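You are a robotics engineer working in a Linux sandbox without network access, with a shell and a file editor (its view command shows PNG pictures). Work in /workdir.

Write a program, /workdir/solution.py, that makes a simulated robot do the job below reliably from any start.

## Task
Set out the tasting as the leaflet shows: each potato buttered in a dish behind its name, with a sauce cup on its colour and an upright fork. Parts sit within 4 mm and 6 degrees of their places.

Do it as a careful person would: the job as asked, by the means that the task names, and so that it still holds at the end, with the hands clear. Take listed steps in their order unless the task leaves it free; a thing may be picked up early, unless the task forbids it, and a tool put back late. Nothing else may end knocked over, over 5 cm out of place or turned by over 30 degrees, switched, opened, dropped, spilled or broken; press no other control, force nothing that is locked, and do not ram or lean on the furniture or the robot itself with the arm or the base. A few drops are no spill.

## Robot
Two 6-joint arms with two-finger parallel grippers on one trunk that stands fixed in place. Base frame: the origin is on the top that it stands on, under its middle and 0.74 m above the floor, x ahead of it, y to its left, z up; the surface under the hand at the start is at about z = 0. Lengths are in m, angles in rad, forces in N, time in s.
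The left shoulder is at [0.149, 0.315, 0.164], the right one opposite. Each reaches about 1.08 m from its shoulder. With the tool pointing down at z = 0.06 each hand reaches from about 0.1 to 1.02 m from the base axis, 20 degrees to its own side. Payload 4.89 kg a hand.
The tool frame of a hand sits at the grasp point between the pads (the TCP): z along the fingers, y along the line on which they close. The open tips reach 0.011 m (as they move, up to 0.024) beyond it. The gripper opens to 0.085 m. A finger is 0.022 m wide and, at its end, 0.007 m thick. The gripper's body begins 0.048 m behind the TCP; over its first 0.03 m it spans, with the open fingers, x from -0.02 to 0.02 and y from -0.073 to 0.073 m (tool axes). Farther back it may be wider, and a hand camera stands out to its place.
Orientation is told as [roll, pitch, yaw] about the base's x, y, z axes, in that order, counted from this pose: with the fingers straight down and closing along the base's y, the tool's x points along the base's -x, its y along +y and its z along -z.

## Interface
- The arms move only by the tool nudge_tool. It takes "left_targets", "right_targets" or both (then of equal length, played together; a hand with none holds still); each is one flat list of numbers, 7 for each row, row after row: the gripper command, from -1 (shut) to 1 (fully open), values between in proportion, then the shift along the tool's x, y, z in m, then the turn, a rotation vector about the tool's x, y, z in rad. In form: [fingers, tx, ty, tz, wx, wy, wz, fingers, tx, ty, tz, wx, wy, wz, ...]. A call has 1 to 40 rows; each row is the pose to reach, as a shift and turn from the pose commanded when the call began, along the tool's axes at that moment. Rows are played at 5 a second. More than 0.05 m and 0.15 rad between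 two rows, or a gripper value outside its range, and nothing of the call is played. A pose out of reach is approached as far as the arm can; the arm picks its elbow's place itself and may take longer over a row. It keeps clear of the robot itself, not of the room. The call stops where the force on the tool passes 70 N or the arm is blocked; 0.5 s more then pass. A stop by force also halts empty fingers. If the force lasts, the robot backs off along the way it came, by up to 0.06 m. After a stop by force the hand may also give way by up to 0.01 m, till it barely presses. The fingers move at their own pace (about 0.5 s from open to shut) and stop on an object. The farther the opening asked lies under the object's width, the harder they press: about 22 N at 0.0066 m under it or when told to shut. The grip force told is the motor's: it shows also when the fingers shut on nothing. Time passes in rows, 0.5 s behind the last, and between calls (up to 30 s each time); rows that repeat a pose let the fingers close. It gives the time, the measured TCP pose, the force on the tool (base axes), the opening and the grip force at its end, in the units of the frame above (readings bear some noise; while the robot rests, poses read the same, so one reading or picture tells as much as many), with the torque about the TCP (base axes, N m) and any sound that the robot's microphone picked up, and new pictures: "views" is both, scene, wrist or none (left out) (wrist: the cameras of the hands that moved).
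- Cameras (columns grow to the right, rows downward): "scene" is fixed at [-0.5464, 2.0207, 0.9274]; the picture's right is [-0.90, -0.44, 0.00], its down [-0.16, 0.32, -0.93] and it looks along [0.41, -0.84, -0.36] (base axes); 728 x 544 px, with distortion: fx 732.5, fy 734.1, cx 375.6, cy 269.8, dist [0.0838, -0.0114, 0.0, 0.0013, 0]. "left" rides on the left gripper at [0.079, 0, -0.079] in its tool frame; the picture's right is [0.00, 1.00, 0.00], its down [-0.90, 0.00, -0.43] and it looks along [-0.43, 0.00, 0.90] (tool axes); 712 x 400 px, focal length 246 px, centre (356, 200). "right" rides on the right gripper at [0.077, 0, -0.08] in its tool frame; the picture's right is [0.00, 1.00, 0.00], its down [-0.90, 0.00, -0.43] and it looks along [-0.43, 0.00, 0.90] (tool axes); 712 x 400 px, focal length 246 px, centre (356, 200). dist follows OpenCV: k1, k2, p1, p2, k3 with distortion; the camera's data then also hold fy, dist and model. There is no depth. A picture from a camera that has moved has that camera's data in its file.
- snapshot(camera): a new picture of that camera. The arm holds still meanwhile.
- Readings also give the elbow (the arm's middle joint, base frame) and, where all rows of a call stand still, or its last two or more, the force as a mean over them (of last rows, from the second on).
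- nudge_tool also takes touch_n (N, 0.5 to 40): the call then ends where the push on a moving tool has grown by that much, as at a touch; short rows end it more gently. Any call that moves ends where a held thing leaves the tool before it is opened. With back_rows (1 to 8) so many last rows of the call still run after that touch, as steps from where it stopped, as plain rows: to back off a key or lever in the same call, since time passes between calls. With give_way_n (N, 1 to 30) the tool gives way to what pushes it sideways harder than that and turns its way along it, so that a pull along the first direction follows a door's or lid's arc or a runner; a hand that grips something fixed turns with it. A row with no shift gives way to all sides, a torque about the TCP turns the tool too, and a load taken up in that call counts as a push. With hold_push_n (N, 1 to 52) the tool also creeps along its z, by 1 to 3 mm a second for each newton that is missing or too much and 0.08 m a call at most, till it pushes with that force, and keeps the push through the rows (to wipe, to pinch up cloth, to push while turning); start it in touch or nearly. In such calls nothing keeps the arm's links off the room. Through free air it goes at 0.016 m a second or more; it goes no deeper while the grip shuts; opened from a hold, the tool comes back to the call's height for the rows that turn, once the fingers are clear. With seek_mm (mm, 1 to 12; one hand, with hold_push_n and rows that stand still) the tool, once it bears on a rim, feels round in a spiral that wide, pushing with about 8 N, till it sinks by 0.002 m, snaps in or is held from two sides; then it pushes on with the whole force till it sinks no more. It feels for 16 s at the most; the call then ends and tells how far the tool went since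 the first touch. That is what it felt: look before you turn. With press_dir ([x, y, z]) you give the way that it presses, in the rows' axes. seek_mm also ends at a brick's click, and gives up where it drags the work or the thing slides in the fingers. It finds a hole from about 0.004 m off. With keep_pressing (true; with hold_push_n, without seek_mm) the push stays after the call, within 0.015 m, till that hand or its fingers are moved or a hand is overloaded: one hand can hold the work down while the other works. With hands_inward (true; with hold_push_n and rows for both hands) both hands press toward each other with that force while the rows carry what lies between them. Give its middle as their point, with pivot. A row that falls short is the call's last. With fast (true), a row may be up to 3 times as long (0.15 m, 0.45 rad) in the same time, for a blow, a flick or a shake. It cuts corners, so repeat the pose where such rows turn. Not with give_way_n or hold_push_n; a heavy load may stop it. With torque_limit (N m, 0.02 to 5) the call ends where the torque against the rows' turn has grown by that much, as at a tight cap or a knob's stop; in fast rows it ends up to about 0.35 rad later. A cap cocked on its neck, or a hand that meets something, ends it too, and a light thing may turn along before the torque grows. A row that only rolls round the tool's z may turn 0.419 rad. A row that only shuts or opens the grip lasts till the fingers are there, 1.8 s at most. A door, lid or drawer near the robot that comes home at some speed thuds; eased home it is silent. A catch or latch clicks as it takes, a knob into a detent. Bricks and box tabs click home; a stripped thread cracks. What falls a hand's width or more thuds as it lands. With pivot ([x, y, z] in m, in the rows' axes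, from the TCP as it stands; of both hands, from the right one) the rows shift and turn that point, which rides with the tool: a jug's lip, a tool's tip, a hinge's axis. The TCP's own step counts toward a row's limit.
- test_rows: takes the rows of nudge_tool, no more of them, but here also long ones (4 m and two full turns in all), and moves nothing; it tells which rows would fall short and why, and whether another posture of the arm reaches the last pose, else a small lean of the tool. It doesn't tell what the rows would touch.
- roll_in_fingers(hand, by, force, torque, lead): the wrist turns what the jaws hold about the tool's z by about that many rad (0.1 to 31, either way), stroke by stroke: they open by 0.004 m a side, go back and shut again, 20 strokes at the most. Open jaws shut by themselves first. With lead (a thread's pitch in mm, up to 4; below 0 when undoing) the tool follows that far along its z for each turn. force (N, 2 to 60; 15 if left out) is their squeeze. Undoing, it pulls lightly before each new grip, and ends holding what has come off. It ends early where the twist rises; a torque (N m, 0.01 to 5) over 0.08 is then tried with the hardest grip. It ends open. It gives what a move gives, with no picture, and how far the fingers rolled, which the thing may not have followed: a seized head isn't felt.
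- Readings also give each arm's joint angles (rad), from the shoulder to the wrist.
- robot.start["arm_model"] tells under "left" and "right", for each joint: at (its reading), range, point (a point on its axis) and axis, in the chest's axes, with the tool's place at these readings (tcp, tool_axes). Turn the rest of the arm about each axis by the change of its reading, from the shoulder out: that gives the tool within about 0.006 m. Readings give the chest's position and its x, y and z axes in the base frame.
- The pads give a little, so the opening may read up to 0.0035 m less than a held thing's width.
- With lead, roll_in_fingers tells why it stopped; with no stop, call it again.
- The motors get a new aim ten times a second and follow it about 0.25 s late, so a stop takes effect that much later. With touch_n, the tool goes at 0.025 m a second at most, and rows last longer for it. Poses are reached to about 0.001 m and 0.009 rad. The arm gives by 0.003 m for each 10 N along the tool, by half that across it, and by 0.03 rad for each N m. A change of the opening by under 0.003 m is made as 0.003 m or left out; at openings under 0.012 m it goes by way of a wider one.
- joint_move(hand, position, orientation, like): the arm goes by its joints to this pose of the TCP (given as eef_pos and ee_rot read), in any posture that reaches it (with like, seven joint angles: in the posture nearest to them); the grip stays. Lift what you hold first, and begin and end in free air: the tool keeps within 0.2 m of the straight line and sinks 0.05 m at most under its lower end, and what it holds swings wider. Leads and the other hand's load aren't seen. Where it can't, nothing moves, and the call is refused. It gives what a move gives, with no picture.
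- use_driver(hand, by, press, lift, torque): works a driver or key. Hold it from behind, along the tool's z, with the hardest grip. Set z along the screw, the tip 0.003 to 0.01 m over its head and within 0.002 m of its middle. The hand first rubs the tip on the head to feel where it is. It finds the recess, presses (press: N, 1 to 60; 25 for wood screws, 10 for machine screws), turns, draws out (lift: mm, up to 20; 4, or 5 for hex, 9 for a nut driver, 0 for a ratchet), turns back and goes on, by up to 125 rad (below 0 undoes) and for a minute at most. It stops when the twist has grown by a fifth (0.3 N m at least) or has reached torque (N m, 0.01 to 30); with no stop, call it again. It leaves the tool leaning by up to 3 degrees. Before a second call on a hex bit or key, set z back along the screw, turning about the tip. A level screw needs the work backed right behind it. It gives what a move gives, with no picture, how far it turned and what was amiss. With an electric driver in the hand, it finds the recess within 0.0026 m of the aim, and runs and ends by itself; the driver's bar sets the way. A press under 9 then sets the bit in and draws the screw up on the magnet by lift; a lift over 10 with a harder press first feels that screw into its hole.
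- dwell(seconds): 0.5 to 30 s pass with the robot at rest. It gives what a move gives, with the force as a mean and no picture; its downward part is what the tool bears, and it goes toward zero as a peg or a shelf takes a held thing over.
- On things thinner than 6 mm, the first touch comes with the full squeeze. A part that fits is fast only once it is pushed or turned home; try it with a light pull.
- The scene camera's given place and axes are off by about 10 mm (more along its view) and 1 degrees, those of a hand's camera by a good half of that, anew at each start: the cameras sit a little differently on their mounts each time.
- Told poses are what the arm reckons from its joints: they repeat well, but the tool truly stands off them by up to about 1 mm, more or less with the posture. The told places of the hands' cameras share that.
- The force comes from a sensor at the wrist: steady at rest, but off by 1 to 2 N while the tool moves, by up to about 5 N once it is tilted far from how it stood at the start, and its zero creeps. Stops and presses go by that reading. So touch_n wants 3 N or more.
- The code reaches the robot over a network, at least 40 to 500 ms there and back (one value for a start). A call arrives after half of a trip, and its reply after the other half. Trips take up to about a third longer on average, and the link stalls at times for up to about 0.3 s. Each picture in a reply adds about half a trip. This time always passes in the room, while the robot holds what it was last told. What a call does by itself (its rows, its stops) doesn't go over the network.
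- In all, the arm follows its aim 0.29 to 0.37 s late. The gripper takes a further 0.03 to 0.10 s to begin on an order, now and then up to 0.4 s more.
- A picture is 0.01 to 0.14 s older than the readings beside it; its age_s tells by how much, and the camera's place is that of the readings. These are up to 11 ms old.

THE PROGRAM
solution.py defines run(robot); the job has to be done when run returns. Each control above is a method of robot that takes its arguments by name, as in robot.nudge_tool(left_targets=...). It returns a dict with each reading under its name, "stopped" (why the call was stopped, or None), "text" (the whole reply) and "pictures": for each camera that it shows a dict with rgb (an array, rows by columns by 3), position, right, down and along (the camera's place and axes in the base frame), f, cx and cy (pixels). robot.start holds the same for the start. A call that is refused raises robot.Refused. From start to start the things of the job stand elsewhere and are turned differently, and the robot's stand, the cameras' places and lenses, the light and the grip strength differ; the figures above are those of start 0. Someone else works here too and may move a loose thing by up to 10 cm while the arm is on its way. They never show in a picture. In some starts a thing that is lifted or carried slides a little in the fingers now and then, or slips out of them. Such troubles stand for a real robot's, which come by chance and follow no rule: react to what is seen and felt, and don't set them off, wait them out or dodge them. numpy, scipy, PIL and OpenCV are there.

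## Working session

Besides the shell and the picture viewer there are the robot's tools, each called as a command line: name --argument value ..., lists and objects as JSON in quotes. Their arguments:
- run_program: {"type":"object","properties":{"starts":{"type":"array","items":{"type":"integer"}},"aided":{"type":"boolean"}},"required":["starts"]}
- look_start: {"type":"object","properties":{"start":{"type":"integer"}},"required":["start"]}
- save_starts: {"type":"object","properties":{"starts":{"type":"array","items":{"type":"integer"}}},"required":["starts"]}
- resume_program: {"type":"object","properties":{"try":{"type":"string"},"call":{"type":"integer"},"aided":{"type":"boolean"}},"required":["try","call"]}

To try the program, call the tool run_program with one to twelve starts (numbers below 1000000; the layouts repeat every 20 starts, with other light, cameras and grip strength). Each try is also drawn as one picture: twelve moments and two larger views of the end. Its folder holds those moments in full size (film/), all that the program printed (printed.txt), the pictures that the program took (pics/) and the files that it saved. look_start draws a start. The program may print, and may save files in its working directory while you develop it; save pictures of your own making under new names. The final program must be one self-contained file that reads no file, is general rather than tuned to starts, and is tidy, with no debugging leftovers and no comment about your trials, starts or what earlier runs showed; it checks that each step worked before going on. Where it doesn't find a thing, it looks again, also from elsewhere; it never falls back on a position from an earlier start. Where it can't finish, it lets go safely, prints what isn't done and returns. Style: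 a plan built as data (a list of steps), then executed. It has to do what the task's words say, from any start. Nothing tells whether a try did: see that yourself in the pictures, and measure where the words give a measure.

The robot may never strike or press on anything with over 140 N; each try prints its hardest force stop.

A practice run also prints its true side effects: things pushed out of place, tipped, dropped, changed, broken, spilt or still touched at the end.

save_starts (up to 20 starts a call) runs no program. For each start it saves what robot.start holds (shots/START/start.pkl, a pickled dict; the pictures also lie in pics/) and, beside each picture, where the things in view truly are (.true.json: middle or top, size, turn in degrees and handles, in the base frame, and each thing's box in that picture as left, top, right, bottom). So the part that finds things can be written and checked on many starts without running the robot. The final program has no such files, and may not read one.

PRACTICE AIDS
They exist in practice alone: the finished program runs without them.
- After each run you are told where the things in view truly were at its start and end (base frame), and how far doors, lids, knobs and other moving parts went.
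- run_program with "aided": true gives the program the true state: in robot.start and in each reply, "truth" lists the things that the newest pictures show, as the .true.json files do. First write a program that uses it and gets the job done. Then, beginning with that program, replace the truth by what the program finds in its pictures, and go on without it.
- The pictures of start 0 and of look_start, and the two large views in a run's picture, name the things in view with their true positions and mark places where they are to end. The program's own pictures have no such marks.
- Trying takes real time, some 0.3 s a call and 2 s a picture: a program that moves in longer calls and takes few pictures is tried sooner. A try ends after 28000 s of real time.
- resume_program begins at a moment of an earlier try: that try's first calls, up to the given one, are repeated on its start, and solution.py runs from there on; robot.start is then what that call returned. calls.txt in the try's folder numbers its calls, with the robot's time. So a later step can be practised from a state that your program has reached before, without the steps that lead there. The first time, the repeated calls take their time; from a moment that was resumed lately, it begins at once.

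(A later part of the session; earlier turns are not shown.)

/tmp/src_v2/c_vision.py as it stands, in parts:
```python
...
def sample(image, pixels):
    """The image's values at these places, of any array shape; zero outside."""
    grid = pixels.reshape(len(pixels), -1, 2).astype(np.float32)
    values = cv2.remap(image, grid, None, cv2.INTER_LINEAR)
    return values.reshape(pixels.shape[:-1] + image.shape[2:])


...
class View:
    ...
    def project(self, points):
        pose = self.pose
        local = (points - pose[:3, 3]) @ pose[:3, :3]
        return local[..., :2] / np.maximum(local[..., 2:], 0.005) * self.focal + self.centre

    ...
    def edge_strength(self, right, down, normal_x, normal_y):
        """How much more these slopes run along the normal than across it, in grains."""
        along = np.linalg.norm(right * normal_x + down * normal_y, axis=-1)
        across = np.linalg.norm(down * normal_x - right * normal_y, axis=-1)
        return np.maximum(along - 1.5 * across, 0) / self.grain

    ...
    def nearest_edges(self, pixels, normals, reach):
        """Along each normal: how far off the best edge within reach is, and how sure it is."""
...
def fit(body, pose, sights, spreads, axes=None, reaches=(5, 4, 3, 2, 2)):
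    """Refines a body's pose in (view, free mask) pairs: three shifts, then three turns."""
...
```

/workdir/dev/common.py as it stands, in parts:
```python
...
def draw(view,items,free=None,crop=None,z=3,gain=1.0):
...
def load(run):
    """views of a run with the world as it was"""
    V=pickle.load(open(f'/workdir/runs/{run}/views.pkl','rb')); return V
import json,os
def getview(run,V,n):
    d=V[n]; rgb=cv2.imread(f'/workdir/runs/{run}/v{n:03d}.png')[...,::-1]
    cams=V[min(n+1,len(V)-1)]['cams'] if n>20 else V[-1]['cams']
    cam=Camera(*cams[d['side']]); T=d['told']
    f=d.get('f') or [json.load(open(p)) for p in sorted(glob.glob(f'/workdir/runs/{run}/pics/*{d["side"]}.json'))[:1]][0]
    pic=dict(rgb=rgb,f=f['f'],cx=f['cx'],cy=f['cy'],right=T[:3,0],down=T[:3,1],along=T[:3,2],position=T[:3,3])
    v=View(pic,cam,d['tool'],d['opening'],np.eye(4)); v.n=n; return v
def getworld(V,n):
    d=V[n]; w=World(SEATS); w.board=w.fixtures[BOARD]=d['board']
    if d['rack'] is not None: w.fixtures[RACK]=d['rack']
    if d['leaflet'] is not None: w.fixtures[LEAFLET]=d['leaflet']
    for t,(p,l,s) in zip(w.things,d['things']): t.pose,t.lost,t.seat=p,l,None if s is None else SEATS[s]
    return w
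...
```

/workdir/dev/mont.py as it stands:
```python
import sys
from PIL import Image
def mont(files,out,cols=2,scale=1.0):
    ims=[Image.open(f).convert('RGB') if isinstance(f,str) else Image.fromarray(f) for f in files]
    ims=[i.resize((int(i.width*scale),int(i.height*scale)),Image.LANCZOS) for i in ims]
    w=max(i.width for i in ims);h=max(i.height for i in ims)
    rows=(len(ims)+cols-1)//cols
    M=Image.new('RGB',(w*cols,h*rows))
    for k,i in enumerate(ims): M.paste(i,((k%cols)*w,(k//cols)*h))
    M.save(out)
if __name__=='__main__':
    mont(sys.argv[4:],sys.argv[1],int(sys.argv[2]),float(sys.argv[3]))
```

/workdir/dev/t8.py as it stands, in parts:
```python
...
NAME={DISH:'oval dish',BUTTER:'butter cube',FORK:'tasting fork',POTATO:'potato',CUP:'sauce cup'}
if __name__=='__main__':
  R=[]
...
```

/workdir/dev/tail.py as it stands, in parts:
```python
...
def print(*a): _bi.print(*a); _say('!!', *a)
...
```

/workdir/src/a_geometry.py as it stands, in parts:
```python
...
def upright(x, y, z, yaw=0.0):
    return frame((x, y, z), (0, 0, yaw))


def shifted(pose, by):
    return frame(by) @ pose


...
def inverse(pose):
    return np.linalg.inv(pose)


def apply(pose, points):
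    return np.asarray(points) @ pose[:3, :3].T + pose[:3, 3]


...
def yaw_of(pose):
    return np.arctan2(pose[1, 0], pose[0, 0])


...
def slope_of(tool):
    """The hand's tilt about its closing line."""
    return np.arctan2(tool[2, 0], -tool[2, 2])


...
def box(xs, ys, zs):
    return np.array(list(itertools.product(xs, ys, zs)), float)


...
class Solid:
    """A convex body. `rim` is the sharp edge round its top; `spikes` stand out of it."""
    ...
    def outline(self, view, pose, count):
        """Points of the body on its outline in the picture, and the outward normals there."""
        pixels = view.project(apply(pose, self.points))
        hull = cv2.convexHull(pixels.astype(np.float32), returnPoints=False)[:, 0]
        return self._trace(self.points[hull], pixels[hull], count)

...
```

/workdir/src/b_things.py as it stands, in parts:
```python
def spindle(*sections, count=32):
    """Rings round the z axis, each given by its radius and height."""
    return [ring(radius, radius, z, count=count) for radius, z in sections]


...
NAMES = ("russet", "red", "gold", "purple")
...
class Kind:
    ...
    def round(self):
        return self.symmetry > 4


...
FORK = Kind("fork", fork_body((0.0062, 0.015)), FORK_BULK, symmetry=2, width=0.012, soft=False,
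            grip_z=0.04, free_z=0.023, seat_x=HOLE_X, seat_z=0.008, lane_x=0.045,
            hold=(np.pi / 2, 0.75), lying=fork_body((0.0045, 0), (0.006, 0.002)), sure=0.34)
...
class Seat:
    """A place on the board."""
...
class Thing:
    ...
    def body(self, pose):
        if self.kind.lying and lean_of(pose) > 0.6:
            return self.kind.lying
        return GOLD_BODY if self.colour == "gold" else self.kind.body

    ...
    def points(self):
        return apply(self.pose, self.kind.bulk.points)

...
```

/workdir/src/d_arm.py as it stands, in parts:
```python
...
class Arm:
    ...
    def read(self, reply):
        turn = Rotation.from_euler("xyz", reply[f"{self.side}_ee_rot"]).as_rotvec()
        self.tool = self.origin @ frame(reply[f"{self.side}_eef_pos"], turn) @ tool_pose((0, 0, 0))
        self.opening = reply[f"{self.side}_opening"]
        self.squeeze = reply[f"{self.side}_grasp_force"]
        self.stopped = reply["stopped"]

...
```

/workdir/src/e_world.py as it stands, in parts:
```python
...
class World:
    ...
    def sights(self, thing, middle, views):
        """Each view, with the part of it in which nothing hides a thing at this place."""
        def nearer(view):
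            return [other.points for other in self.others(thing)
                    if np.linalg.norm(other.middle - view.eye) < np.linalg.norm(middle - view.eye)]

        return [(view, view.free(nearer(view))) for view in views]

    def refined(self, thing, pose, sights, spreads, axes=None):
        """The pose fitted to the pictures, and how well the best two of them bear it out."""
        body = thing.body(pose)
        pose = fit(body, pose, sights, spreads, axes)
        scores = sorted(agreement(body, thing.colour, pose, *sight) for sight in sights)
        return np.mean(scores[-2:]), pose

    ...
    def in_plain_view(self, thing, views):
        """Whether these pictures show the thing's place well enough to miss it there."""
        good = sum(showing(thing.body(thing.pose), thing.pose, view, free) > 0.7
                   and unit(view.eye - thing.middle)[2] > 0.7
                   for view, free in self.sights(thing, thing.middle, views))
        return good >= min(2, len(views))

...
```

View /tmp/m.png

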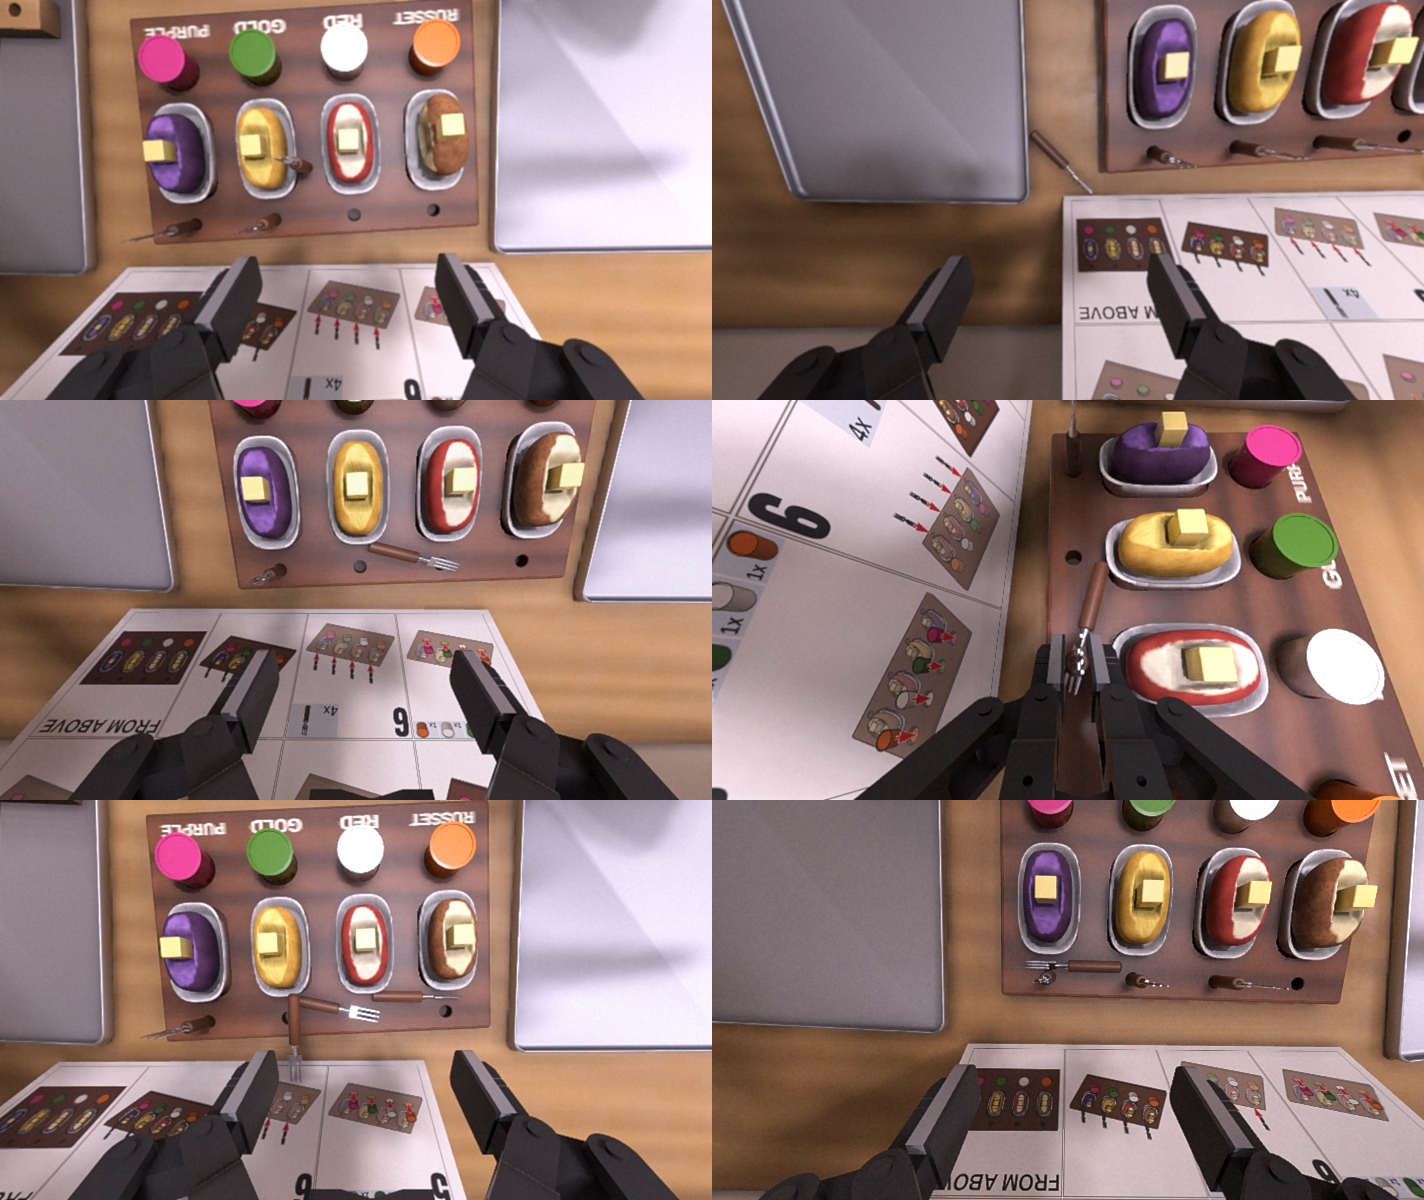

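```bash
cd /workdir; for d in runs/01[89]_* runs/02[012]_*; do echo -n "$d: "; awk '/== setting out the fork at PURPLE/,/== checking the board/' $d/out.txt | grep -E "^  hold" | head -4 | sed -E 's/.*\] (-?[0-9.]+) tilt ([0-9]+)/\1(\2)/' | tr '\n' ' '; awk '/== setting out the fork at PURPLE/,/== checking the board/' $d/out.txt | grep -m1 "ask 6.0" | sed -E 's/.*op ([0-9./]+).*/\1/'; done; awk '/== setting out the fork at PURPLE/,/== setting out the fork at GOLD/' runs/022_start2/out.txt | cut -c1-180; ls dev
```

```text
runs/018_start10: 0.3(1) 0.5(1) 0.3(1) 0.5(0) 11.9/36.8
runs/018_start31: -0.6(0) -0.4(1) -1.7(1) -2.6(0) 11.9/20.3
runs/018_start6: 0.4(1) 0.4(1) 0.2(0) 0.6(0) 12.0/17.0
runs/018_start7: -3.9(1) -3.7(0) 0.2(0) 0.1(0) 12.1/17.8
runs/019_start7: runs/020_start11: -0.9(1) -0.1(1) -0.0(1) 0.1(0) 12.0/22.5
runs/020_start12: 1.1(0) 1.2(1) 0.1(0) 0.0(0) 12.0/9.5
runs/020_start13: -0.2(0) 0.1(0) 0.8(1) 0.2(0) 11.9/16.2
runs/020_start14: 0.3(0) -0.5(0) -0.1(0) 0.1(0) 12.0/19.6
runs/020_start15: 0.2(0) 0.9(0) -0.4(1) 6.9(0) 12.1/20.9
runs/020_start16: -0.3(0) -0.7(0) -0.6(1) -0.1(0) 12.1/19.2
runs/020_start17: -0.4(1) 0.7(0) 0.8(0) 0.7(0) 12.0/25.8
runs/020_start8: -0.2(1) -0.1(0) -0.7(1) -0.6(0) 12.1/9.0
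runs/021_start18: 0.6(1) 0.4(0) -0.3(1) -0.5(0) 12.0/22.1
runs/021_start19: 0.2(1) 0.1(0) 0.1(0) -0.5(0) 12.1/26.5
runs/021_start34: 0.5(1) 0.2(0) 0.5(0) 0.1(0) 12.1/21.3
runs/021_start35: 0.9(1) -1.2(1) -1.2(0) -1.5(0) 11.9/21.7
runs/021_start37: -0.1(1) 0.2(1) 0.5(1) 0.0(0) 12.0/22.2
runs/021_start52: -0.0(0) 0.0(0) -0.3(1) -0.1(0) 12.0/22.1
runs/022_start0: -0.5(0) 0.6(0) 0.5(0) 0.7(0) 12.2/21.4
runs/022_start1: 0.1(0) 1.6(0) 2.8(1) 12.0/23.5
runs/022_start2: 5.3(1) -0.7(0) -6.7(8) -8.1(7) 12.0/30.4
runs/022_start3: 0.1(1) 0.1(1) 3.0(1) 11.9/18.9
== setting out the fork at PURPLE
   #477 t864.1 l n21 [359.3 680.3 280.3] [0.004, 0.002, 0.0] ask 85.0 op 85.2/0.1 F[0.5, -0.4, 0.2] 
  grasp right cost 0.01 tilt 0.75 side 90 spin 0 w 0.0120 open 0.0280 0.3s
   #481 t870.3 r n19 [ 201.8 -261.6  146.3] [0.003, 0.751, 1.53] ask 28.0 op 27.9/0.0 F[1.2, -0.1, 0.0] 
  view 105
  track the brown fork ok [0.65, 0.65] moved [-0.1  1.5  0. ]  | err [-0.2  0.3  0.5] -0.4 tilt 0
  track the brown fork ok [0.56, 0.56] moved [-0.8  1.   0. ]  | err [-0.3 -0.3  0.5] -0.4 tilt 0
  track the brown fork ok [0.71, 0.71] moved [-0.3  0.8  0. ]  | err [-0.1  0.3  0.5] -0.4 tilt 0
   #483 t877.9 r n30 [ 203.3 -259.7   57.1] [0.003, 0.751, 1.532] ask 28.0 op 27.9/0.1 F[1.4, -0.2, -0.3] 
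  view 106
  track the brown fork ok [0.57, 0.57] moved [-0.2 -0.4  0. ]  | err [-0.3 -0.1  0.5] -0.4 tilt 0
   #485 t879.8 r n2 [ 201.3 -259.9   56.2] [-0.007, 0.745, 1.525] ask 28.0 op 27.9/0.1 F[1.4, -0.5, -0.3] 
   #486 t881.1 r n1 [ 201.3 -260.    56.2] [-0.005, 0.745, 1.525] ask 15.0 op 14.8/0.0 F[1.4, -0.5, -0.7] 
   #487 t882.6 r n1 [ 201.3 -260.    56.2] [-0.005, 0.745, 1.525] ask 6.0 op 12.0/30.4 F[1.5, -0.7, -0.5] 
   #488 t885.3 r n8 [ 202.1 -259.8   96.3] [-0.005, 0.756, 1.528] ask 6.0 op 12.0/30.1 F[1.1, 0.1, -1.3] 
   #489 t890.8 r n23 [ 453.7 -100.4   81.6] [0.007, 0.749, 1.616] ask 6.0 op 12.0/31.7 F[1.3, -0.8, 0.0] 
  view 107
  hold unmoved 0.27 [0.29, 0.38, 0.42, 0.39, 0.36, 0.37, 0.41, 0.27, 0.26, 0.27] slid [ 0. -0.  0.] [ 0. -0.  0.] | err [ 0.  -0.3 -0.4] 5.3 tilt 1
  boardfit n 0 0.00 [0. 0.]
   #491 t892.9 r n3 [452.5 -98.4  83.1] [-0.007, 0.751, 1.606] ask 6.0 op 12.0/31.1 F[1.3, -0.3, -0.1] 
   #492 t899.4 r n28 [453.  -98.4  56.7] [-0.005, 0.75, 1.608] ask 6.0 op 12.0/31.2 F[1.2, -0.2, 0.1] 
   #493 t900.8 r n1 [453.1 -98.5  56.8] [0.007, 0.747, 1.614] ask 18.0 op 17.5/0.1 F[1.1, -0.7, -0.1] 
   #494 t903.1 r n7 [452.7 -98.9 147.3] [0.007, 0.747, 1.614] ask 18.0 op 17.5/0.0 F[1.4, 0.1, -0.9] 
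  view 108
  track the brown fork ok [0.46, 0.46] moved [1.  0.9 0. ] SEAT 1.4mm 0.0deg | err [1.2 1.1 0.5] 5.4 tilt 0
== setting out the fork at GOLD
ba.py
cal0.pkl
cal1.pkl
common.py
e1.py
e10.py
e11.py
e12.py
e2.py
e3.py
e4.py
e5.py
e6.py
e7.py
e8.py
e9.py
ed.py
grips.py
holds.py
lib0.py
m1.png
m2.png
mont.py
t1.py
t10.py
t11.py
t12.py
t13.py
t2.py
t3.py
t4.py
t5.py
t6.py
t7.py
t8.py
t9.py
tail.py
v1.py
x1.py
x2.py
x3.pyawk: fatal: cannot open file `runs/019_start7/out.txt' for reading: No such file or directory
awk: fatal: cannot open file `runs/019_start7/out.txt' for reading: No such file or directory
```

```bash
cd /workdir/dev && cat t13.py | head -50; cat > t14.py <<'E'
from common import *
import re
def forkholds(pattern):
    for d in sorted(glob.glob('/workdir/runs/'+pattern)):
        if not os.path.exists(d+'/views.pkl'): continue
        run=os.path.basename(d); step=''; V=None; k=0
        for l in open(d+'/out.txt'):
            if l.startswith('=='): step=l; k=0
            if l.startswith('  view'): n=int(l.split()[1])
            if l.startswith('  hold') and 'setting out the fork' in step and k==0:
                k=1; V=V or load(run); m=re.search(r'\] (-?[\d.]+) tilt',l)
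                if m: yield run,V,n,float(m.group(1))
def held(w,v):
    return min((t for t in w.things if t.kind is FORK and t.pose is not None),key=lambda t:np.linalg.norm(t.middle-v.tool[:3,3]))
if __name__=='__main__':
  ims=[]
  for run,V,n,e in list(forkholds('022_start[123]'))+list(forkholds('018_start7'))+list(forkholds('020_start15')):
    v=getview(run,V,n); w=getworld(V,n); t=held(w,v)
    pts=[(apply(t.pose,s.points[-1:]),(0,255,0)) for s in FORK.body.spikes]
    im=draw(v,pts,crop=(apply(t.pose,(0,0,0.07)),40),z=4)
    cv2.putText(im,f'{run[-7:]} {n} {e}',(4,16),0,.5,(255,255,0),1); ims.append(im)
  mont(ims[:15],'/tmp/m.png',5)
E
python t14.py
```

```text
exec(open('common.py').read())
import re
D=[]
for run in sorted(os.listdir('../runs')):
    if run[:3] not in('018','020') or run[-2:] in ('14','15','12','17'): continue
    V=load(run); s=open(f'../runs/{run}/out.txt').read().split('== checking')[1].split('==')[0]
    n=[int(x) for x in re.findall(r'view (\d+)',s)]
    for ns in (n[:3],n[3:6]):
        vs=[getview(run,V,k) for k in ns]; w=getworld(V,ns[0])
        D.append((w.board,[(v,v.free([t.points for t in w.others()])) for v in vs]))
for hx,hy in ((.1145,.172),(.115,.1725),(.1155,.173),(.116,.1735)):
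    S=Solid(box((-hx,hx),(-hy,hy),(0,BOARD_TOP))); R=[]
    for B,sights in D:
        P=fit(S,B,sights,[.003,.003,0,0,0,.015]); d=inverse(B)@P
        R.append([np.mean([agreement(S,'brown',P,*s) for s in sights]),*d[:2,3]*1000,np.degrees(yaw_of(d))])
    R=np.array(R); print(hx,hy,R.mean(0),R.std(0),R.min(0),R.max(0))
```

View /tmp/m.png

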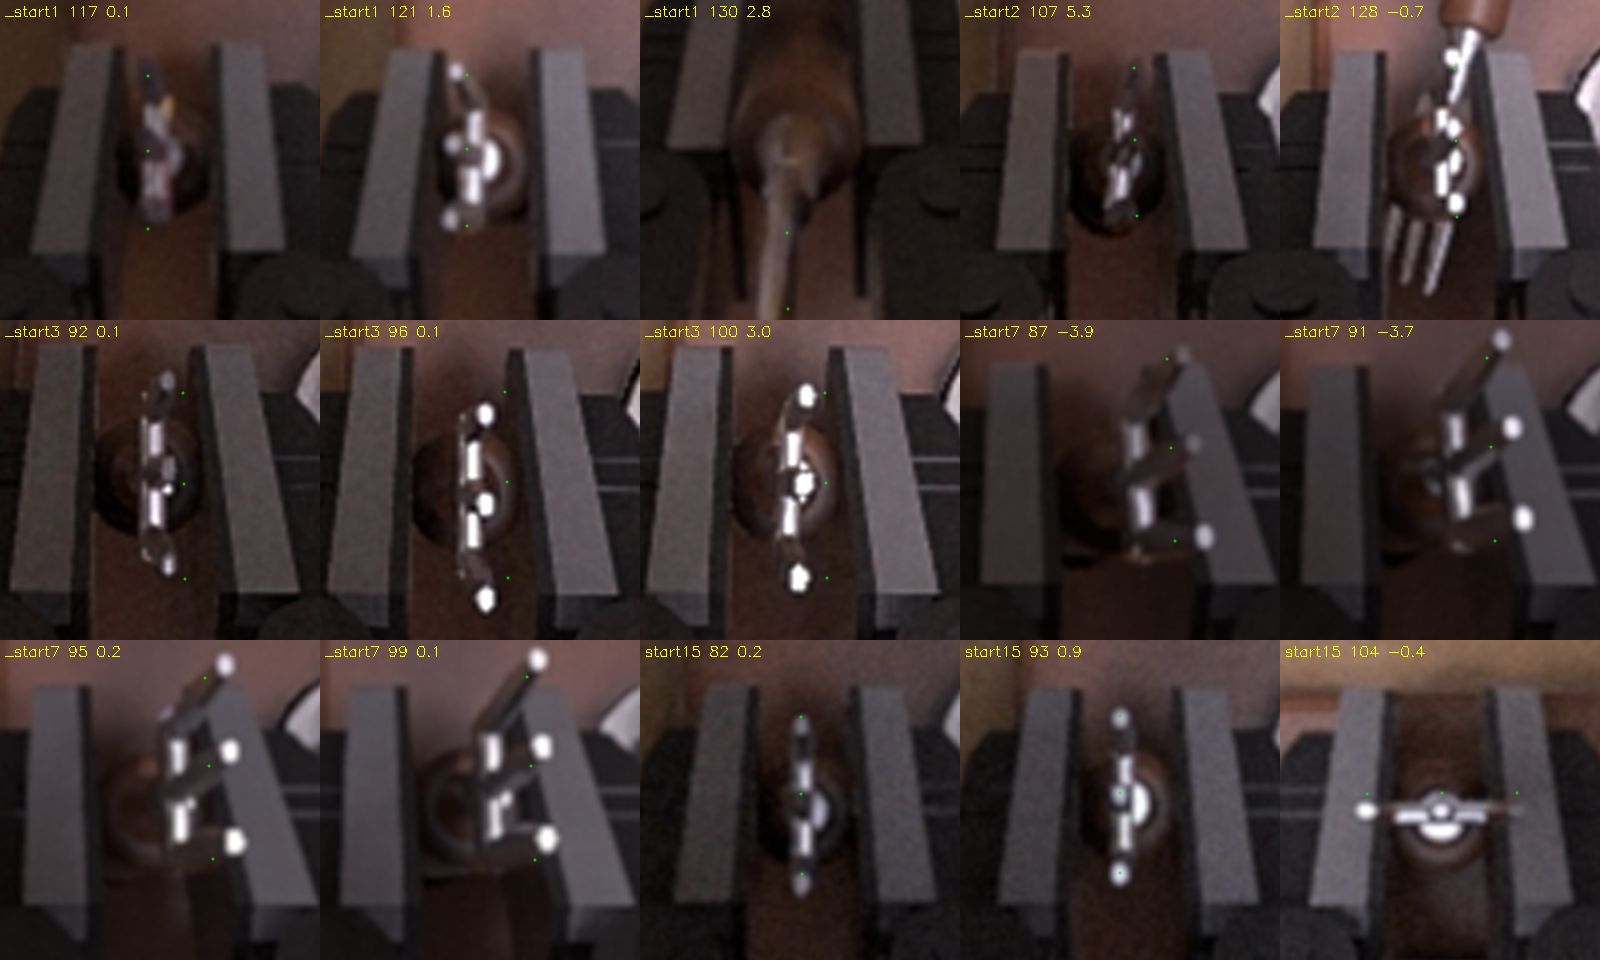

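```bash
cd /workdir/dev && cat > t15.py <<'E'
from t14 import *
data=[]
for pat in ('01[5-8]_*','02[012]_*'):
  for run,V,n,e in forkholds(pat):
    try:
        v=getview(run,V,n); w=getworld(V,n); t=held(w,v)
    except Exception as ex: continue
    data.append((run,n,e,v,t.pose))
print(len(data))
def fork_spin(view,pose,reach,zbar=0.071,s1=1.0,s2=3.0,wt=1.0,pw=0.5):
    metal=view.rgb.min(2)
    glint=cv2.GaussianBlur(metal,(0,0),s1)-cv2.GaussianBlur(metal,(0,0),s2)
    shifts=box(*[np.arange(-0.003,0.0031,0.0001)]*2,[0])
    tips=box([0],[0.005],[0.095]); bars=box([0],(0.0017,0.0025,0.0033),[zbar])
    def bright(points,spin):
        halves=[sample(glint,view.project(apply(pose@upright(0,0,0,spin+h),points)+shifts[:,None])).mean(1) for h in (0,np.pi)]
        return np.sqrt(np.prod(np.maximum(halves,0),0)).max()
    spins=np.arange(-reach,reach,0.01)
    a=np.array([bright(tips,s) for s in spins]); b=np.array([bright(bars,s) for s in spins])
    return [np.degrees(spins[x.argmax()]) for x in (a,b,wt*a+b)],a.max(),b.max()
E=[]
for run,n,e,v,pose in data:
    r,a,b=fork_spin(v,pose,0.3)
    E.append(np.array(r)+e)
    if abs(E[-1]).max()>1.8 or abs(e)>2: print(run,n,e,np.array(r),round(a,3),round(b,3),'tilt',round(slope_of(v.tool),2))
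E=np.array(E); print(np.median(E,0),np.median(abs(E),0),np.quantile(abs(E),.95,axis=0))
E
python t15.py
```

```text
84
018_start10 86 0.3 [-0.57  4.58  0.  ] 0.164 0.124 tilt 0.75
018_start10 94 0.3 [  0.57 -10.89  -0.57] 0.341 0.232 tilt 0.75
018_start10 98 0.5 [ -3.44 -16.04  -4.58] 0.332 0.248 tilt 0.75
018_start31 82 -0.6 [-2.86  0.57  0.  ] 0.051 0.094 tilt 0.75
018_start31 86 -0.4 [  0.   -14.32   0.  ] 0.22 0.222 tilt 0.75
018_start31 94 -2.6 [ 0.   -2.86  0.  ] 0.432 0.293 tilt 0.75
018_start6 93 0.4 [-17.19   0.     0.  ] 0.044 0.142 tilt 0.75
018_start6 97 0.4 [-1.15 -9.74 -1.15] 0.379 0.272 tilt 0.75
018_start6 105 0.6 [ 0.57 -2.86  0.57] 0.382 0.249 tilt 0.75
018_start7 87 -3.9 [3.44 4.58 3.44] 0.147 0.212 tilt 0.75
018_start7 91 -3.7 [4.01 4.58 4.01] 0.304 0.272 tilt 0.75
020_start11 82 -0.9 [0.57 9.74 3.44] 0.073 0.136 tilt 0.75
020_start11 93 -0.1 [ 0.57 -5.73  0.57] 0.257 0.19 tilt 0.75
020_start11 104 -0.0 [ 0.57 -3.44  0.57] 0.399 0.233 tilt 0.75
020_start12 98 1.2 [ -1.15 -14.32  -1.15] 0.315 0.249 tilt 0.75
020_start12 120 0.0 [-9.74  8.02  5.16] 0.086 0.116 tilt 0.75
020_start13 92 -0.2 [2.86 0.   1.15] 0.055 0.16 tilt 0.75
020_start13 125 0.2 [-0.57 -2.29 -0.57] 0.376 0.23 tilt 0.75
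020_start14 86 0.3 [ -0.57 -17.19  -0.57] 0.288 0.182 tilt 0.74
020_start14 108 -0.1 [0.   2.29 0.57] 0.491 0.314 tilt 0.75
020_start14 119 0.1 [-6.3  16.62 -6.3 ] 0.13 0.103 tilt 0.75
020_start15 143 8.2 [-1.72 -3.44 -2.86] 0.12 0.205 tilt 0.75
020_start16 110 -0.6 [  0.57 -15.47   0.57] 0.37 0.241 tilt 0.74
020_start16 121 -0.1 [  0.   -16.04   0.  ] 0.374 0.237 tilt 0.75
020_start17 82 -0.4 [ 8.59 11.46  8.59] 0.083 0.059 tilt 0.75
020_start17 96 0.7 [-0.57 16.62 -0.57] 0.197 0.202 tilt 0.75
020_start17 107 0.8 [-0.57 16.62 -0.57] 0.172 0.128 tilt 0.75
020_start17 118 0.7 [-17.19   5.16   3.44] 0.072 0.134 tilt 0.75
020_start8 82 -0.2 [-0.57 11.46  7.45] 0.046 0.073 tilt 0.75
020_start8 93 -0.1 [0.57 8.59 1.15] 0.23 0.182 tilt 0.75
020_start8 104 -0.7 [2.86 3.44 2.86] 0.255 0.135 tilt 0.75
020_start8 115 -0.6 [1.15 6.88 1.15] 0.342 0.268 tilt 0.75
021_start18 82 0.6 [ -1.15 -13.75  -1.15] 0.224 0.162 tilt 0.75
021_start18 93 -0.3 [ 0.   -9.17  0.  ] 0.424 0.262 tilt 0.75
021_start18 97 -0.5 [-5.16  6.88 10.89] 0.13 0.13 tilt 0.6
021_start34 86 0.2 [-0.57  1.72  0.  ] 0.421 0.3 tilt 0.76
021_start34 94 0.1 [16.62  0.   -1.72] 0.129 0.201 tilt 0.75
021_start35 90 -1.2 [-16.62  -7.45  -7.45] 0.113 0.231 tilt 0.75
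021_start35 94 -1.5 [-17.19  -6.88  -6.88] 0.11 0.251 tilt 0.75
021_start37 87 -0.1 [-4.58  0.   -3.44] 0.095 0.172 tilt 0.75
021_start37 91 0.2 [-0.57 -9.74 -0.57] 0.376 0.293 tilt 0.75
021_start37 95 0.5 [  0.57 -16.04   0.57] 0.455 0.287 tilt 0.75
021_start37 99 0.0 [ -8.02 -17.19 -17.19] 0.142 0.187 tilt 0.75
021_start52 91 -0.0 [-0.57  7.45 -0.57] 0.177 0.162 tilt 0.75
021_start52 99 -0.3 [ 0.   16.62  0.  ] 0.416 0.221 tilt 0.75
021_start52 103 -0.1 [-16.04   5.16   5.73] 0.131 0.185 tilt 0.75
022_start0 119 -0.5 [ 1.15 -8.59 -1.15] 0.103 0.111 tilt 0.75
022_start0 123 0.6 [ 0.   -9.17 -1.15] 0.303 0.199 tilt 0.76
022_start0 127 0.5 [ 0.57 -6.88  0.  ] 0.376 0.251 tilt 0.75
022_start0 131 0.7 [-7.45  4.01  4.01] 0.124 0.166 tilt 0.75
022_start1 117 0.1 [16.62 -1.15  0.  ] 0.054 0.123 tilt 0.75
022_start1 130 2.8 [-2.86  0.   -2.86] 0.087 0.063 tilt 0.45
022_start2 107 5.3 [-12.03  -1.72  -5.16] 0.065 0.202 tilt 0.75
022_start2 128 -0.7 [ 0.57 -1.72  0.57] 0.399 0.267 tilt 0.75
022_start3 100 3.0 [-2.86 -2.86 -2.86] 0.509 0.345 tilt 0.75
[-0.06 -0.09  0.1 ] [0.5  2.34 0.49] [16.68 16.66  8.05]
```

```bash
cd /workdir/dev && cat > t15.py <<'E'
from t14 import *
data=[]
for pat in ('01[5-8]_*','02[012]_*'):
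  for run,V,n,e in forkholds(pat):
    try:
        v=getview(run,V,n); w=getworld(V,n); t=held(w,v)
    except Exception as ex: continue
    if (run,n) not in (('020_start15',143),('022_start1',130)): data.append((run,n,e,v,t.pose))
def fork_spin(view,pose,reach,zbar=0.071,R=0.002,K=9,s2=3.0,log=0,floor=0.02,wb=1):
    metal=view.rgb.min(2)
    if log: metal=np.log(metal+log)/2
    glint=cv2.GaussianBlur(metal,(0,0),1.0)-cv2.GaussianBlur(metal,(0,0),s2)
    glint=np.log(np.maximum(glint,0)+floor)
    steps=np.arange(-R,R+1e-5,0.0001); shifts=box(steps,steps,[0])
    tips=box([0],[-0.0051,0,0.0051],[0.095]); bars=box([0],(-0.0033,-0.0025,-0.0017,0.0017,0.0025,0.0033),[zbar])
    def bright(points,spin):
        return sample(glint,view.project(apply(pose@upright(0,0,0,spin),points)+shifts[:,None])).mean(1).reshape(len(steps),-1)
    spins=np.arange(-reach,reach,0.01)
    a=np.array([(bright(tips,s)+wb*cv2.dilate(bright(bars,s),np.ones((K,K),np.uint8))).max() for s in spins])
    return np.degrees(spins[a.argmax()]),np.exp(a.max()/(1+wb))
for kw in ({},dict(K=13),dict(K=17),dict(K=13,log=.1),dict(K=13,log=.1,s2=2.0),dict(K=13,log=.1,floor=0.05),dict(K=13,log=.1,floor=0.005),dict(K=17,log=.1,wb=.5),dict(K=17,log=.1,wb=0),dict(K=17,log=.03,wb=.5)):
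    E=[]
    for run,n,e,v,pose in data:
        r,a=fork_spin(v,pose,0.3,**kw); E.append((r+e,a))
    E=np.array(E); print(kw,np.quantile(abs(E[:,0]),[.5,.8,.9,.95,1]),[(d[0][-2:],d[1],round(x[0]),round(x[1],2)) for d,x in zip(data,E.tolist()) if abs(x[0])>3])
E
python t15.py
```

```text
{} [ 0.5   1.55  4.29  5.72 13.75] [('11', 82, 10, 0.1), ('12', 120, 6, 0.1), ('13', 92, -5, 0.11), ('14', 119, -6, 0.1), ('17', 82, 7, 0.07), ('17', 118, 5, 0.1), ('t8', 82, -4, 0.07), ('18', 97, -14, 0.09), ('34', 94, -3, 0.13), ('35', 94, -4, 0.16), ('37', 87, -4, 0.11), ('37', 99, -14, 0.17)]
{'K': 13} [ 0.5   1.39  4.28  5.71 14.82] [('11', 82, 11, 0.11), ('12', 120, 6, 0.1), ('13', 92, -5, 0.11), ('14', 119, -5, 0.11), ('17', 82, 7, 0.07), ('17', 118, 5, 0.1), ('18', 97, -15, 0.1), ('34', 94, -3, 0.13), ('35', 94, -4, 0.16), ('37', 87, -4, 0.11), ('37', 99, -14, 0.17)]
{'K': 17} [ 0.5   1.5   4.03  6.72 15.4 ] [('10', 98, -4, 0.27), ('11', 82, 7, 0.11), ('12', 120, 6, 0.1), ('14', 119, -7, 0.11), ('17', 82, 7, 0.07), ('17', 118, 5, 0.1), ('18', 97, -15, 0.1), ('34', 94, -3, 0.13), ('35', 94, -4, 0.16), ('37', 87, -4, 0.11), ('37', 99, -14, 0.17)]
{'K': 13, 'log': 0.1} [ 0.49  1.41  4.67  5.71 14.82] [('11', 82, 11, 0.15), ('12', 120, 6, 0.14), ('13', 92, -5, 0.17), ('14', 119, -5, 0.17), ('17', 82, 5, 0.09), ('17', 118, 5, 0.12), ('18', 97, -15, 0.13), ('34', 94, -4, 0.17), ('37', 87, -4, 0.17), ('37', 99, 9, 0.18), ('t0', 119, -6, 0.15)]
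{'K': 13, 'log': 0.1, 's2': 2.0} [ 0.47  1.62  4.28  6.2  13.68] [('11', 82, 11, 0.1), ('12', 120, 8, 0.1), ('13', 92, -5, 0.13), ('14', 119, -6, 0.11), ('17', 118, 5, 0.08), ('18', 97, -14, 0.08), ('35', 94, -4, 0.12), ('37', 87, -4, 0.11), ('37', 99, 9, 0.12), ('t0', 119, -6, 0.09)]
{'K': 13, 'log': 0.1, 'floor': 0.05} [ 0.47  1.41  4.66  6.2  14.82] [('11', 82, 11, 0.2), ('12', 120, 6, 0.18), ('13', 92, -5, 0.21), ('14', 119, -5, 0.2), ('17', 82, 7, 0.13), ('17', 118, 5, 0.15), ('18', 97, -15, 0.17), ('34', 94, -3, 0.21), ('37', 87, -4, 0.2), ('37', 99, 9, 0.21), ('t0', 119, -6, 0.18)]
{'K': 13, 'log': 0.1, 'floor': 0.005} [ 0.52  1.56  3.87  5.59 17.69] [('12', 120, 6, 0.13), ('13', 92, -5, 0.15), ('14', 119, -6, 0.15), ('17', 82, 5, 0.08), ('17', 118, 5, 0.1), ('18', 97, -18, 0.09), ('34', 94, -4, 0.16), ('37', 87, -4, 0.15), ('37', 99, 9, 0.16), ('t0', 119, -6, 0.13)]
{'K': 17, 'log': 0.1, 'wb': 0.5} [ 0.47  1.93  4.63  7.29 16.49] [('11', 82, 13, 0.14), ('12', 120, 6, 0.13), ('13', 92, -5, 0.16), ('14', 119, -7, 0.17), ('17', 82, -4, 0.09), ('17', 118, 5, 0.1), ('18', 97, -15, 0.12), ('34', 94, -4, 0.15), ('35', 90, 3, 0.17), ('37', 87, -4, 0.15), ('37', 99, -14, 0.17), ('t0', 119, -6, 0.14), ('t0', 131, -16, 0.13)]
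{'K': 17, 'log': 0.1, 'wb': 0} [ 0.52  2.58  6.73 13.4  16.99] [('11', 82, 13, 0.12), ('12', 120, 6, 0.16), ('13', 92, 13, 0.14), ('14', 119, -11, 0.18), ('15', 82, -17, 0.13), ('17', 82, -5, 0.1), ('17', 118, 5, 0.08), ('18', 97, -14, 0.12), ('34', 94, -6, 0.16), ('35', 90, 3, 0.15), ('37', 87, -4, 0.13), ('37', 99, -14, 0.19), ('t0', 119, -7, 0.13), ('t0', 131, -16, 0.16), ('t1', 117, -7, 0.1), ('t2', 107, -4, 0.16)]
{'K': 17, 'log': 0.03, 'wb': 0.5} [ 0.47  1.21  3.81  6.2  17.12] [('12', 120, 6, 0.17), ('13', 92, -5, 0.22), ('14', 119, -7, 0.22), ('17', 82, -4, 0.13), ('17', 118, 5, 0.12), ('18', 97, -17, 0.15), ('34', 94, -3, 0.2), ('35', 90, 3, 0.21), ('37', 87, -4, 0.21), ('37', 99, 9, 0.2), ('t0', 119, -6, 0.19), ('t0', 131, -16, 0.15)]
```

```bash
cd /workdir/dev && cat > t16.py <<'E'
from t14 import *
ims=[]
for run,n in (('020_start11',82),('020_start12',120),('020_start13',92),('020_start14',119),('020_start17',82),('021_start18',97),('021_start35',94),('021_start37',87),('021_start37',99),('022_start0',119)):
    V=load(run); v=getview(run,V,n); w=getworld(V,n); t=held(w,v)
    pts=[(apply(t.pose,s.points[-1:]),(0,255,0)) for s in FORK.body.spikes]
    im=draw(v,pts,crop=(apply(t.pose,(0,0,0.07)),38),z=4,gain=1.6)
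    cv2.putText(im,f'{run[-7:]} {n}',(4,16),0,.5,(255,255,0),1); ims.append(im)
for run,n in (('020_start11',81),('020_start12',119),('020_start17',81),('021_start37',86),('021_start37',98)):
    V=load(run); v=getview(run,V,n); w=getworld(V,n); t=held(w,v)
    pts=[(apply(t.pose,s.points[-1:]),(0,255,0)) for s in FORK.body.spikes]
    im=draw(v,pts,crop=(apply(t.pose,(0,0,0.07)),38),z=4,gain=1.6)
    cv2.putText(im,f'{run[-7:]} {n}',(4,16),0,.5,(255,255,0),1); ims.append(im)
mont(ims,'/tmp/m.png',5)
E
python t16.py
```

```text
(no output)
```

View /tmp/m.png

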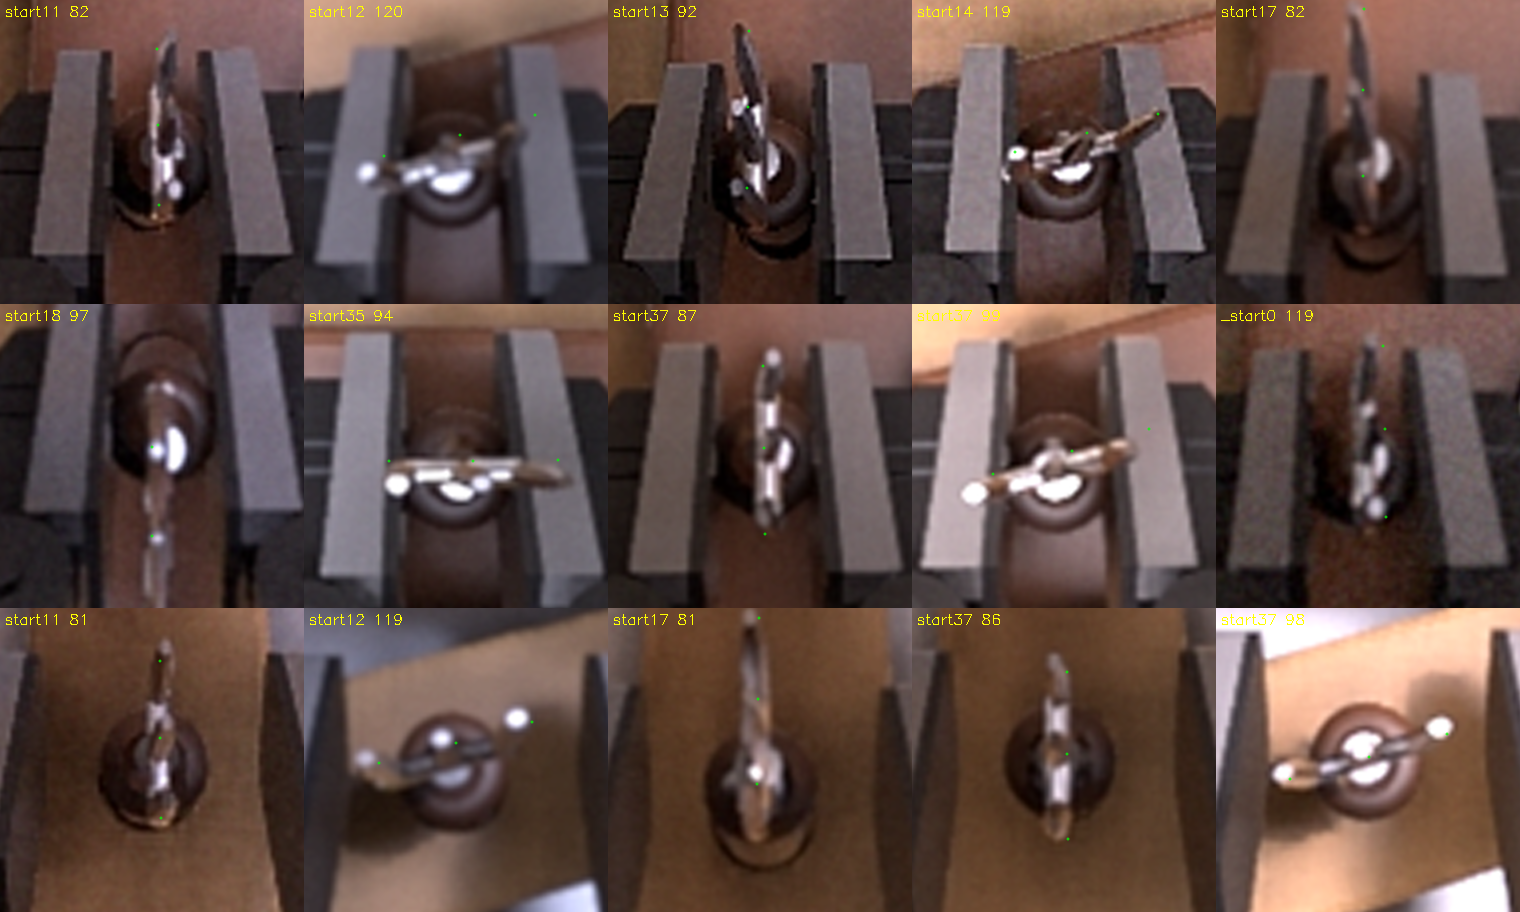

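```bash
cd /workdir/dev && cat > t17.py <<'E'
exec(open('t15.py').read().split('for kw in')[0])
def head(r=0.0009,zb=0.071,ztip=0.0945,rt=0.0006,sp=0.005):
    tine=np.vstack(spindle((r,zb),(r,0.089),(rt,ztip),count=8))
    bar=Solid(box((-r,r),(-sp-r/2,sp+r/2),(zb-r/2,zb+r/2)))
    parts=[Solid(tine+(0,y,0)) for y in (-sp,0,sp)]+[bar]
    class H:
        middle=np.array([0,0,0.045])
        def edges(s,view,pose,count): return tuple(np.vstack(p) for p in zip(*[q.outline(view,pose,24) for q in parts]))
    return H()
def score(H,pose,v):
    p,nr=H.edges(v,pose,0); px=v.project(apply(pose,p)); o,s=v.nearest_edges(px,nr,2.0)
    return np.mean(s*np.exp(-(o/0.8)**2))
def spin(v,pose,H):
    free=np.ones(v.rgb.shape[:2],np.float32); st=np.arange(-0.0016,0.0017,0.0002); sh=box(st,st,[0]); G=[]
    for a in np.arange(-0.2,0.21,0.05):
        g=pose@upright(0,0,0,a); p,nr=H.edges(v,g,0)
        px=v.project(apply(g,p)+sh[:,None]); R,D=(sample(s,px) for s in v.slopes)
        e=np.sqrt(v.edge_strength(R,D,nr[None,:,0:1],nr[None,:,1:2])).mean(1)
        G+=[shifted(g,sh[k]) for k in np.argsort(-e)[:2]]
    F=[fit(H,g,[(v,free)],[.0005,.0005,.0005,.01,.01,.03],reaches=(2,2,1.5,1.5)) for g in G]
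    S=[score(H,f,v) for f in F]; b=F[int(np.argmax(S))]
    return np.degrees(yaw_of(inverse(pose)@b)),max(S)
for kw in ({},dict(r=.0011,rt=.0007),dict(r=.0007,rt=.0005)):
    H=head(**kw); E=[]
    for run,n,e,v,pose in data:
        r,a=spin(v,pose,H); E.append((r+e,a))
    E=np.array(E); print(kw,E[:,1].mean(),np.quantile(abs(E[:,0]),[.5,.8,.9,.95,1]),[(d[0][-2:],d[1],round(x[0]),round(x[1],2)) for d,x in zip(data,E.tolist()) if abs(x[0])>2.5])
E
time python t17.py
```

```text
{} 0.40034579389903113 [ 0.64  2.19  3.66  4.86 10.93] [('10', 98, -5, 0.37), ('31', 90, 7, 0.35), ('31', 94, -3, 0.4), ('16', 88, -4, 0.31), ('17', 82, 3, 0.37), ('17', 96, 4, 0.37), ('17', 118, -5, 0.43), ('t8', 104, -4, 0.34), ('t8', 115, 11, 0.37), ('18', 89, 3, 0.31), ('19', 86, -3, 0.41), ('19', 94, -8, 0.36), ('52', 91, 5, 0.42)]
{'r': 0.0011, 'rt': 0.0007} 0.35371328892359627 [ 1.27  3.56  5.71  8.07 12.46] [('31', 94, -3, 0.31), ('12', 109, -4, 0.36), ('13', 103, -8, 0.35), ('14', 119, 12, 0.37), ('15', 104, -6, 0.3), ('16', 88, -3, 0.3), ('17', 82, 11, 0.38), ('17', 96, 7, 0.32), ('17', 107, 12, 0.35), ('t8', 82, 3, 0.36), ('t8', 93, -3, 0.33), ('t8', 115, 5, 0.32), ('18', 82, -3, 0.35), ('18', 89, 4, 0.31), ('18', 93, 6, 0.29), ('18', 97, -6, 0.32), ('19', 94, -6, 0.37), ('34', 82, 3, 0.37), ('35', 90, -4, 0.32), ('37', 95, -3, 0.36), ('37', 99, 9, 0.36), ('52', 91, 4, 0.44), ('52', 99, 5, 0.41), ('t0', 131, 3, 0.32), ('t1', 117, 5, 0.33), ('t2', 128, -4, 0.29)]
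{'r': 0.0007, 'rt': 0.0005} 0.42955697306794377 [ 0.79  2.62  4.04  5.93 11.99] [('10', 98, -3, 0.45), ('31', 82, -3, 0.43), ('t6', 97, 12, 0.4), ('t7', 91, -12, 0.3), ('13', 103, 3, 0.43), ('14', 119, -3, 0.47), ('15', 104, -6, 0.37), ('17', 82, 12, 0.4), ('17', 118, 3, 0.42), ('t8', 115, 3, 0.4), ('35', 94, 7, 0.42), ('37', 87, -3, 0.39), ('37', 99, -5, 0.44), ('52', 91, 3, 0.42), ('52', 99, 5, 0.46), ('t0', 131, 3, 0.32), ('t1', 117, 6, 0.34), ('t1', 121, -4, 0.39)]
real	0m31.985s
user	0m30.946s
sys	0m0.746s
```

```bash
cd /workdir/dev && cat > t18.py <<'E'
from common import *
import re
base=FORK.body
def variant(neck=0,tines=(-0.005,0,0.005),foot=0.015):
    tine = np.vstack([box((-0.0009, 0.0009), (-0.0009, 0.0009), (0.071, 0.089)), (0, 0, 0.095)])
    sp=[Solid(tine+(0,y,0)) for y in tines]
    if neck: sp+=[Solid(*spindle((neck,0.051),(neck,0.07),count=8))]*2
    return Solid(*spindle((0.0062,foot),(0.0061,0.049),(0.0055,0.05),count=16),spikes=sp)
VAR={'base':base,'neck1.2':variant(.0012),'neck1.6':variant(.0016),'neck2':variant(.002)}
R={}
for d in sorted(glob.glob('/workdir/runs/018_*')+glob.glob('/workdir/runs/021_*')):
    run=os.path.basename(d); V=load(run); s=open(d+'/out.txt').read()
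    sets=[]
    for c,name in enumerate(NAMES):
        sec=s.split('== setting out the fork at '+name.upper())[1].split('==')[0]
        n=[int(x) for x in re.findall(r'view (\d+)',sec)][3]; sets.append(('post',[n],[c]))
    n=[int(x) for x in re.findall(r'view (\d+)',s.split('== checking')[1].split('==')[0])]
    sets+=[('insp1',n[:3],range(4)),('insp2',n[3:6],range(4))]
    for tag,ns,cols in sets:
        vs=[getview(run,V,k) for k in ns]
        for vn,body in VAR.items():
            object.__setattr__(FORK,'body',body)
            for c in cols:
                for ph in (0,1):
                    w=getworld(V,ns[0]); t=[t for t in w.things if t.seat==Seat(FORK,c)][0]
                    t.pose=shifted(t.seat.pose(w.board),(0.004*ph+(-0.02*ph if tag=='post' else 0),(0.042 if c else -0.042)*ph*(tag!='post'),0))
                    if tag!='post' and not w.in_plain_view(t,vs): continue
                    sc,_=w.refined(t,t.pose,w.sights(t,t.middle,vs),[.003,.003,0,0,0,0])
                    R.setdefault((tag,vn,ph),[]).append(sc)
for k in sorted(R): print(k,len(R[k]),np.quantile(R[k],[0,.05,.5,.95,1]))
E
time python t18.py
```

```text
('insp1', 'base', 0) 37 [0.54 0.57 0.63 0.73 0.74]
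('insp1', 'base', 1) 33 [0.03 0.05 0.08 0.17 0.2 ]
('insp1', 'neck1.2', 0) 37 [0.51 0.52 0.58 0.66 0.67]
('insp1', 'neck1.2', 1) 33 [0.03 0.05 0.07 0.16 0.18]
('insp1', 'neck1.6', 0) 37 [0.52 0.53 0.58 0.66 0.68]
('insp1', 'neck1.6', 1) 33 [0.03 0.04 0.07 0.16 0.19]
('insp1', 'neck2', 0) 37 [0.52 0.53 0.59 0.65 0.67]
('insp1', 'neck2', 1) 33 [0.03 0.04 0.07 0.17 0.19]
('insp2', 'base', 0) 39 [0.54 0.55 0.65 0.75 0.77]
('insp2', 'base', 1) 27 [0.03 0.04 0.08 0.17 0.19]
('insp2', 'neck1.2', 0) 39 [0.49 0.5  0.59 0.68 0.7 ]
('insp2', 'neck1.2', 1) 27 [0.04 0.05 0.07 0.15 0.17]
('insp2', 'neck1.6', 0) 39 [0.5  0.51 0.6  0.68 0.7 ]
('insp2', 'neck1.6', 1) 27 [0.04 0.04 0.07 0.16 0.17]
('insp2', 'neck2', 0) 39 [0.51 0.52 0.6  0.68 0.69]
('insp2', 'neck2', 1) 27 [0.04 0.04 0.08 0.16 0.19]
('post', 'base', 0) 40 [0.34 0.4  0.53 0.63 0.65]
('post', 'base', 1) 40 [0.   0.   0.   0.16 0.26]
('post', 'neck1.2', 0) 40 [0.33 0.38 0.49 0.58 0.67]
('post', 'neck1.2', 1) 40 [0.   0.   0.   0.13 0.19]
('post', 'neck1.6', 0) 40 [0.36 0.39 0.47 0.59 0.62]
('post', 'neck1.6', 1) 40 [0.   0.   0.   0.14 0.22]
('post', 'neck2', 0) 40 [0.32 0.35 0.5  0.6  0.62]
('post', 'neck2', 1) 40 [0.   0.   0.   0.13 0.22]
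real	0m24.016s
user	0m23.542s
sys	0m0.413s
```

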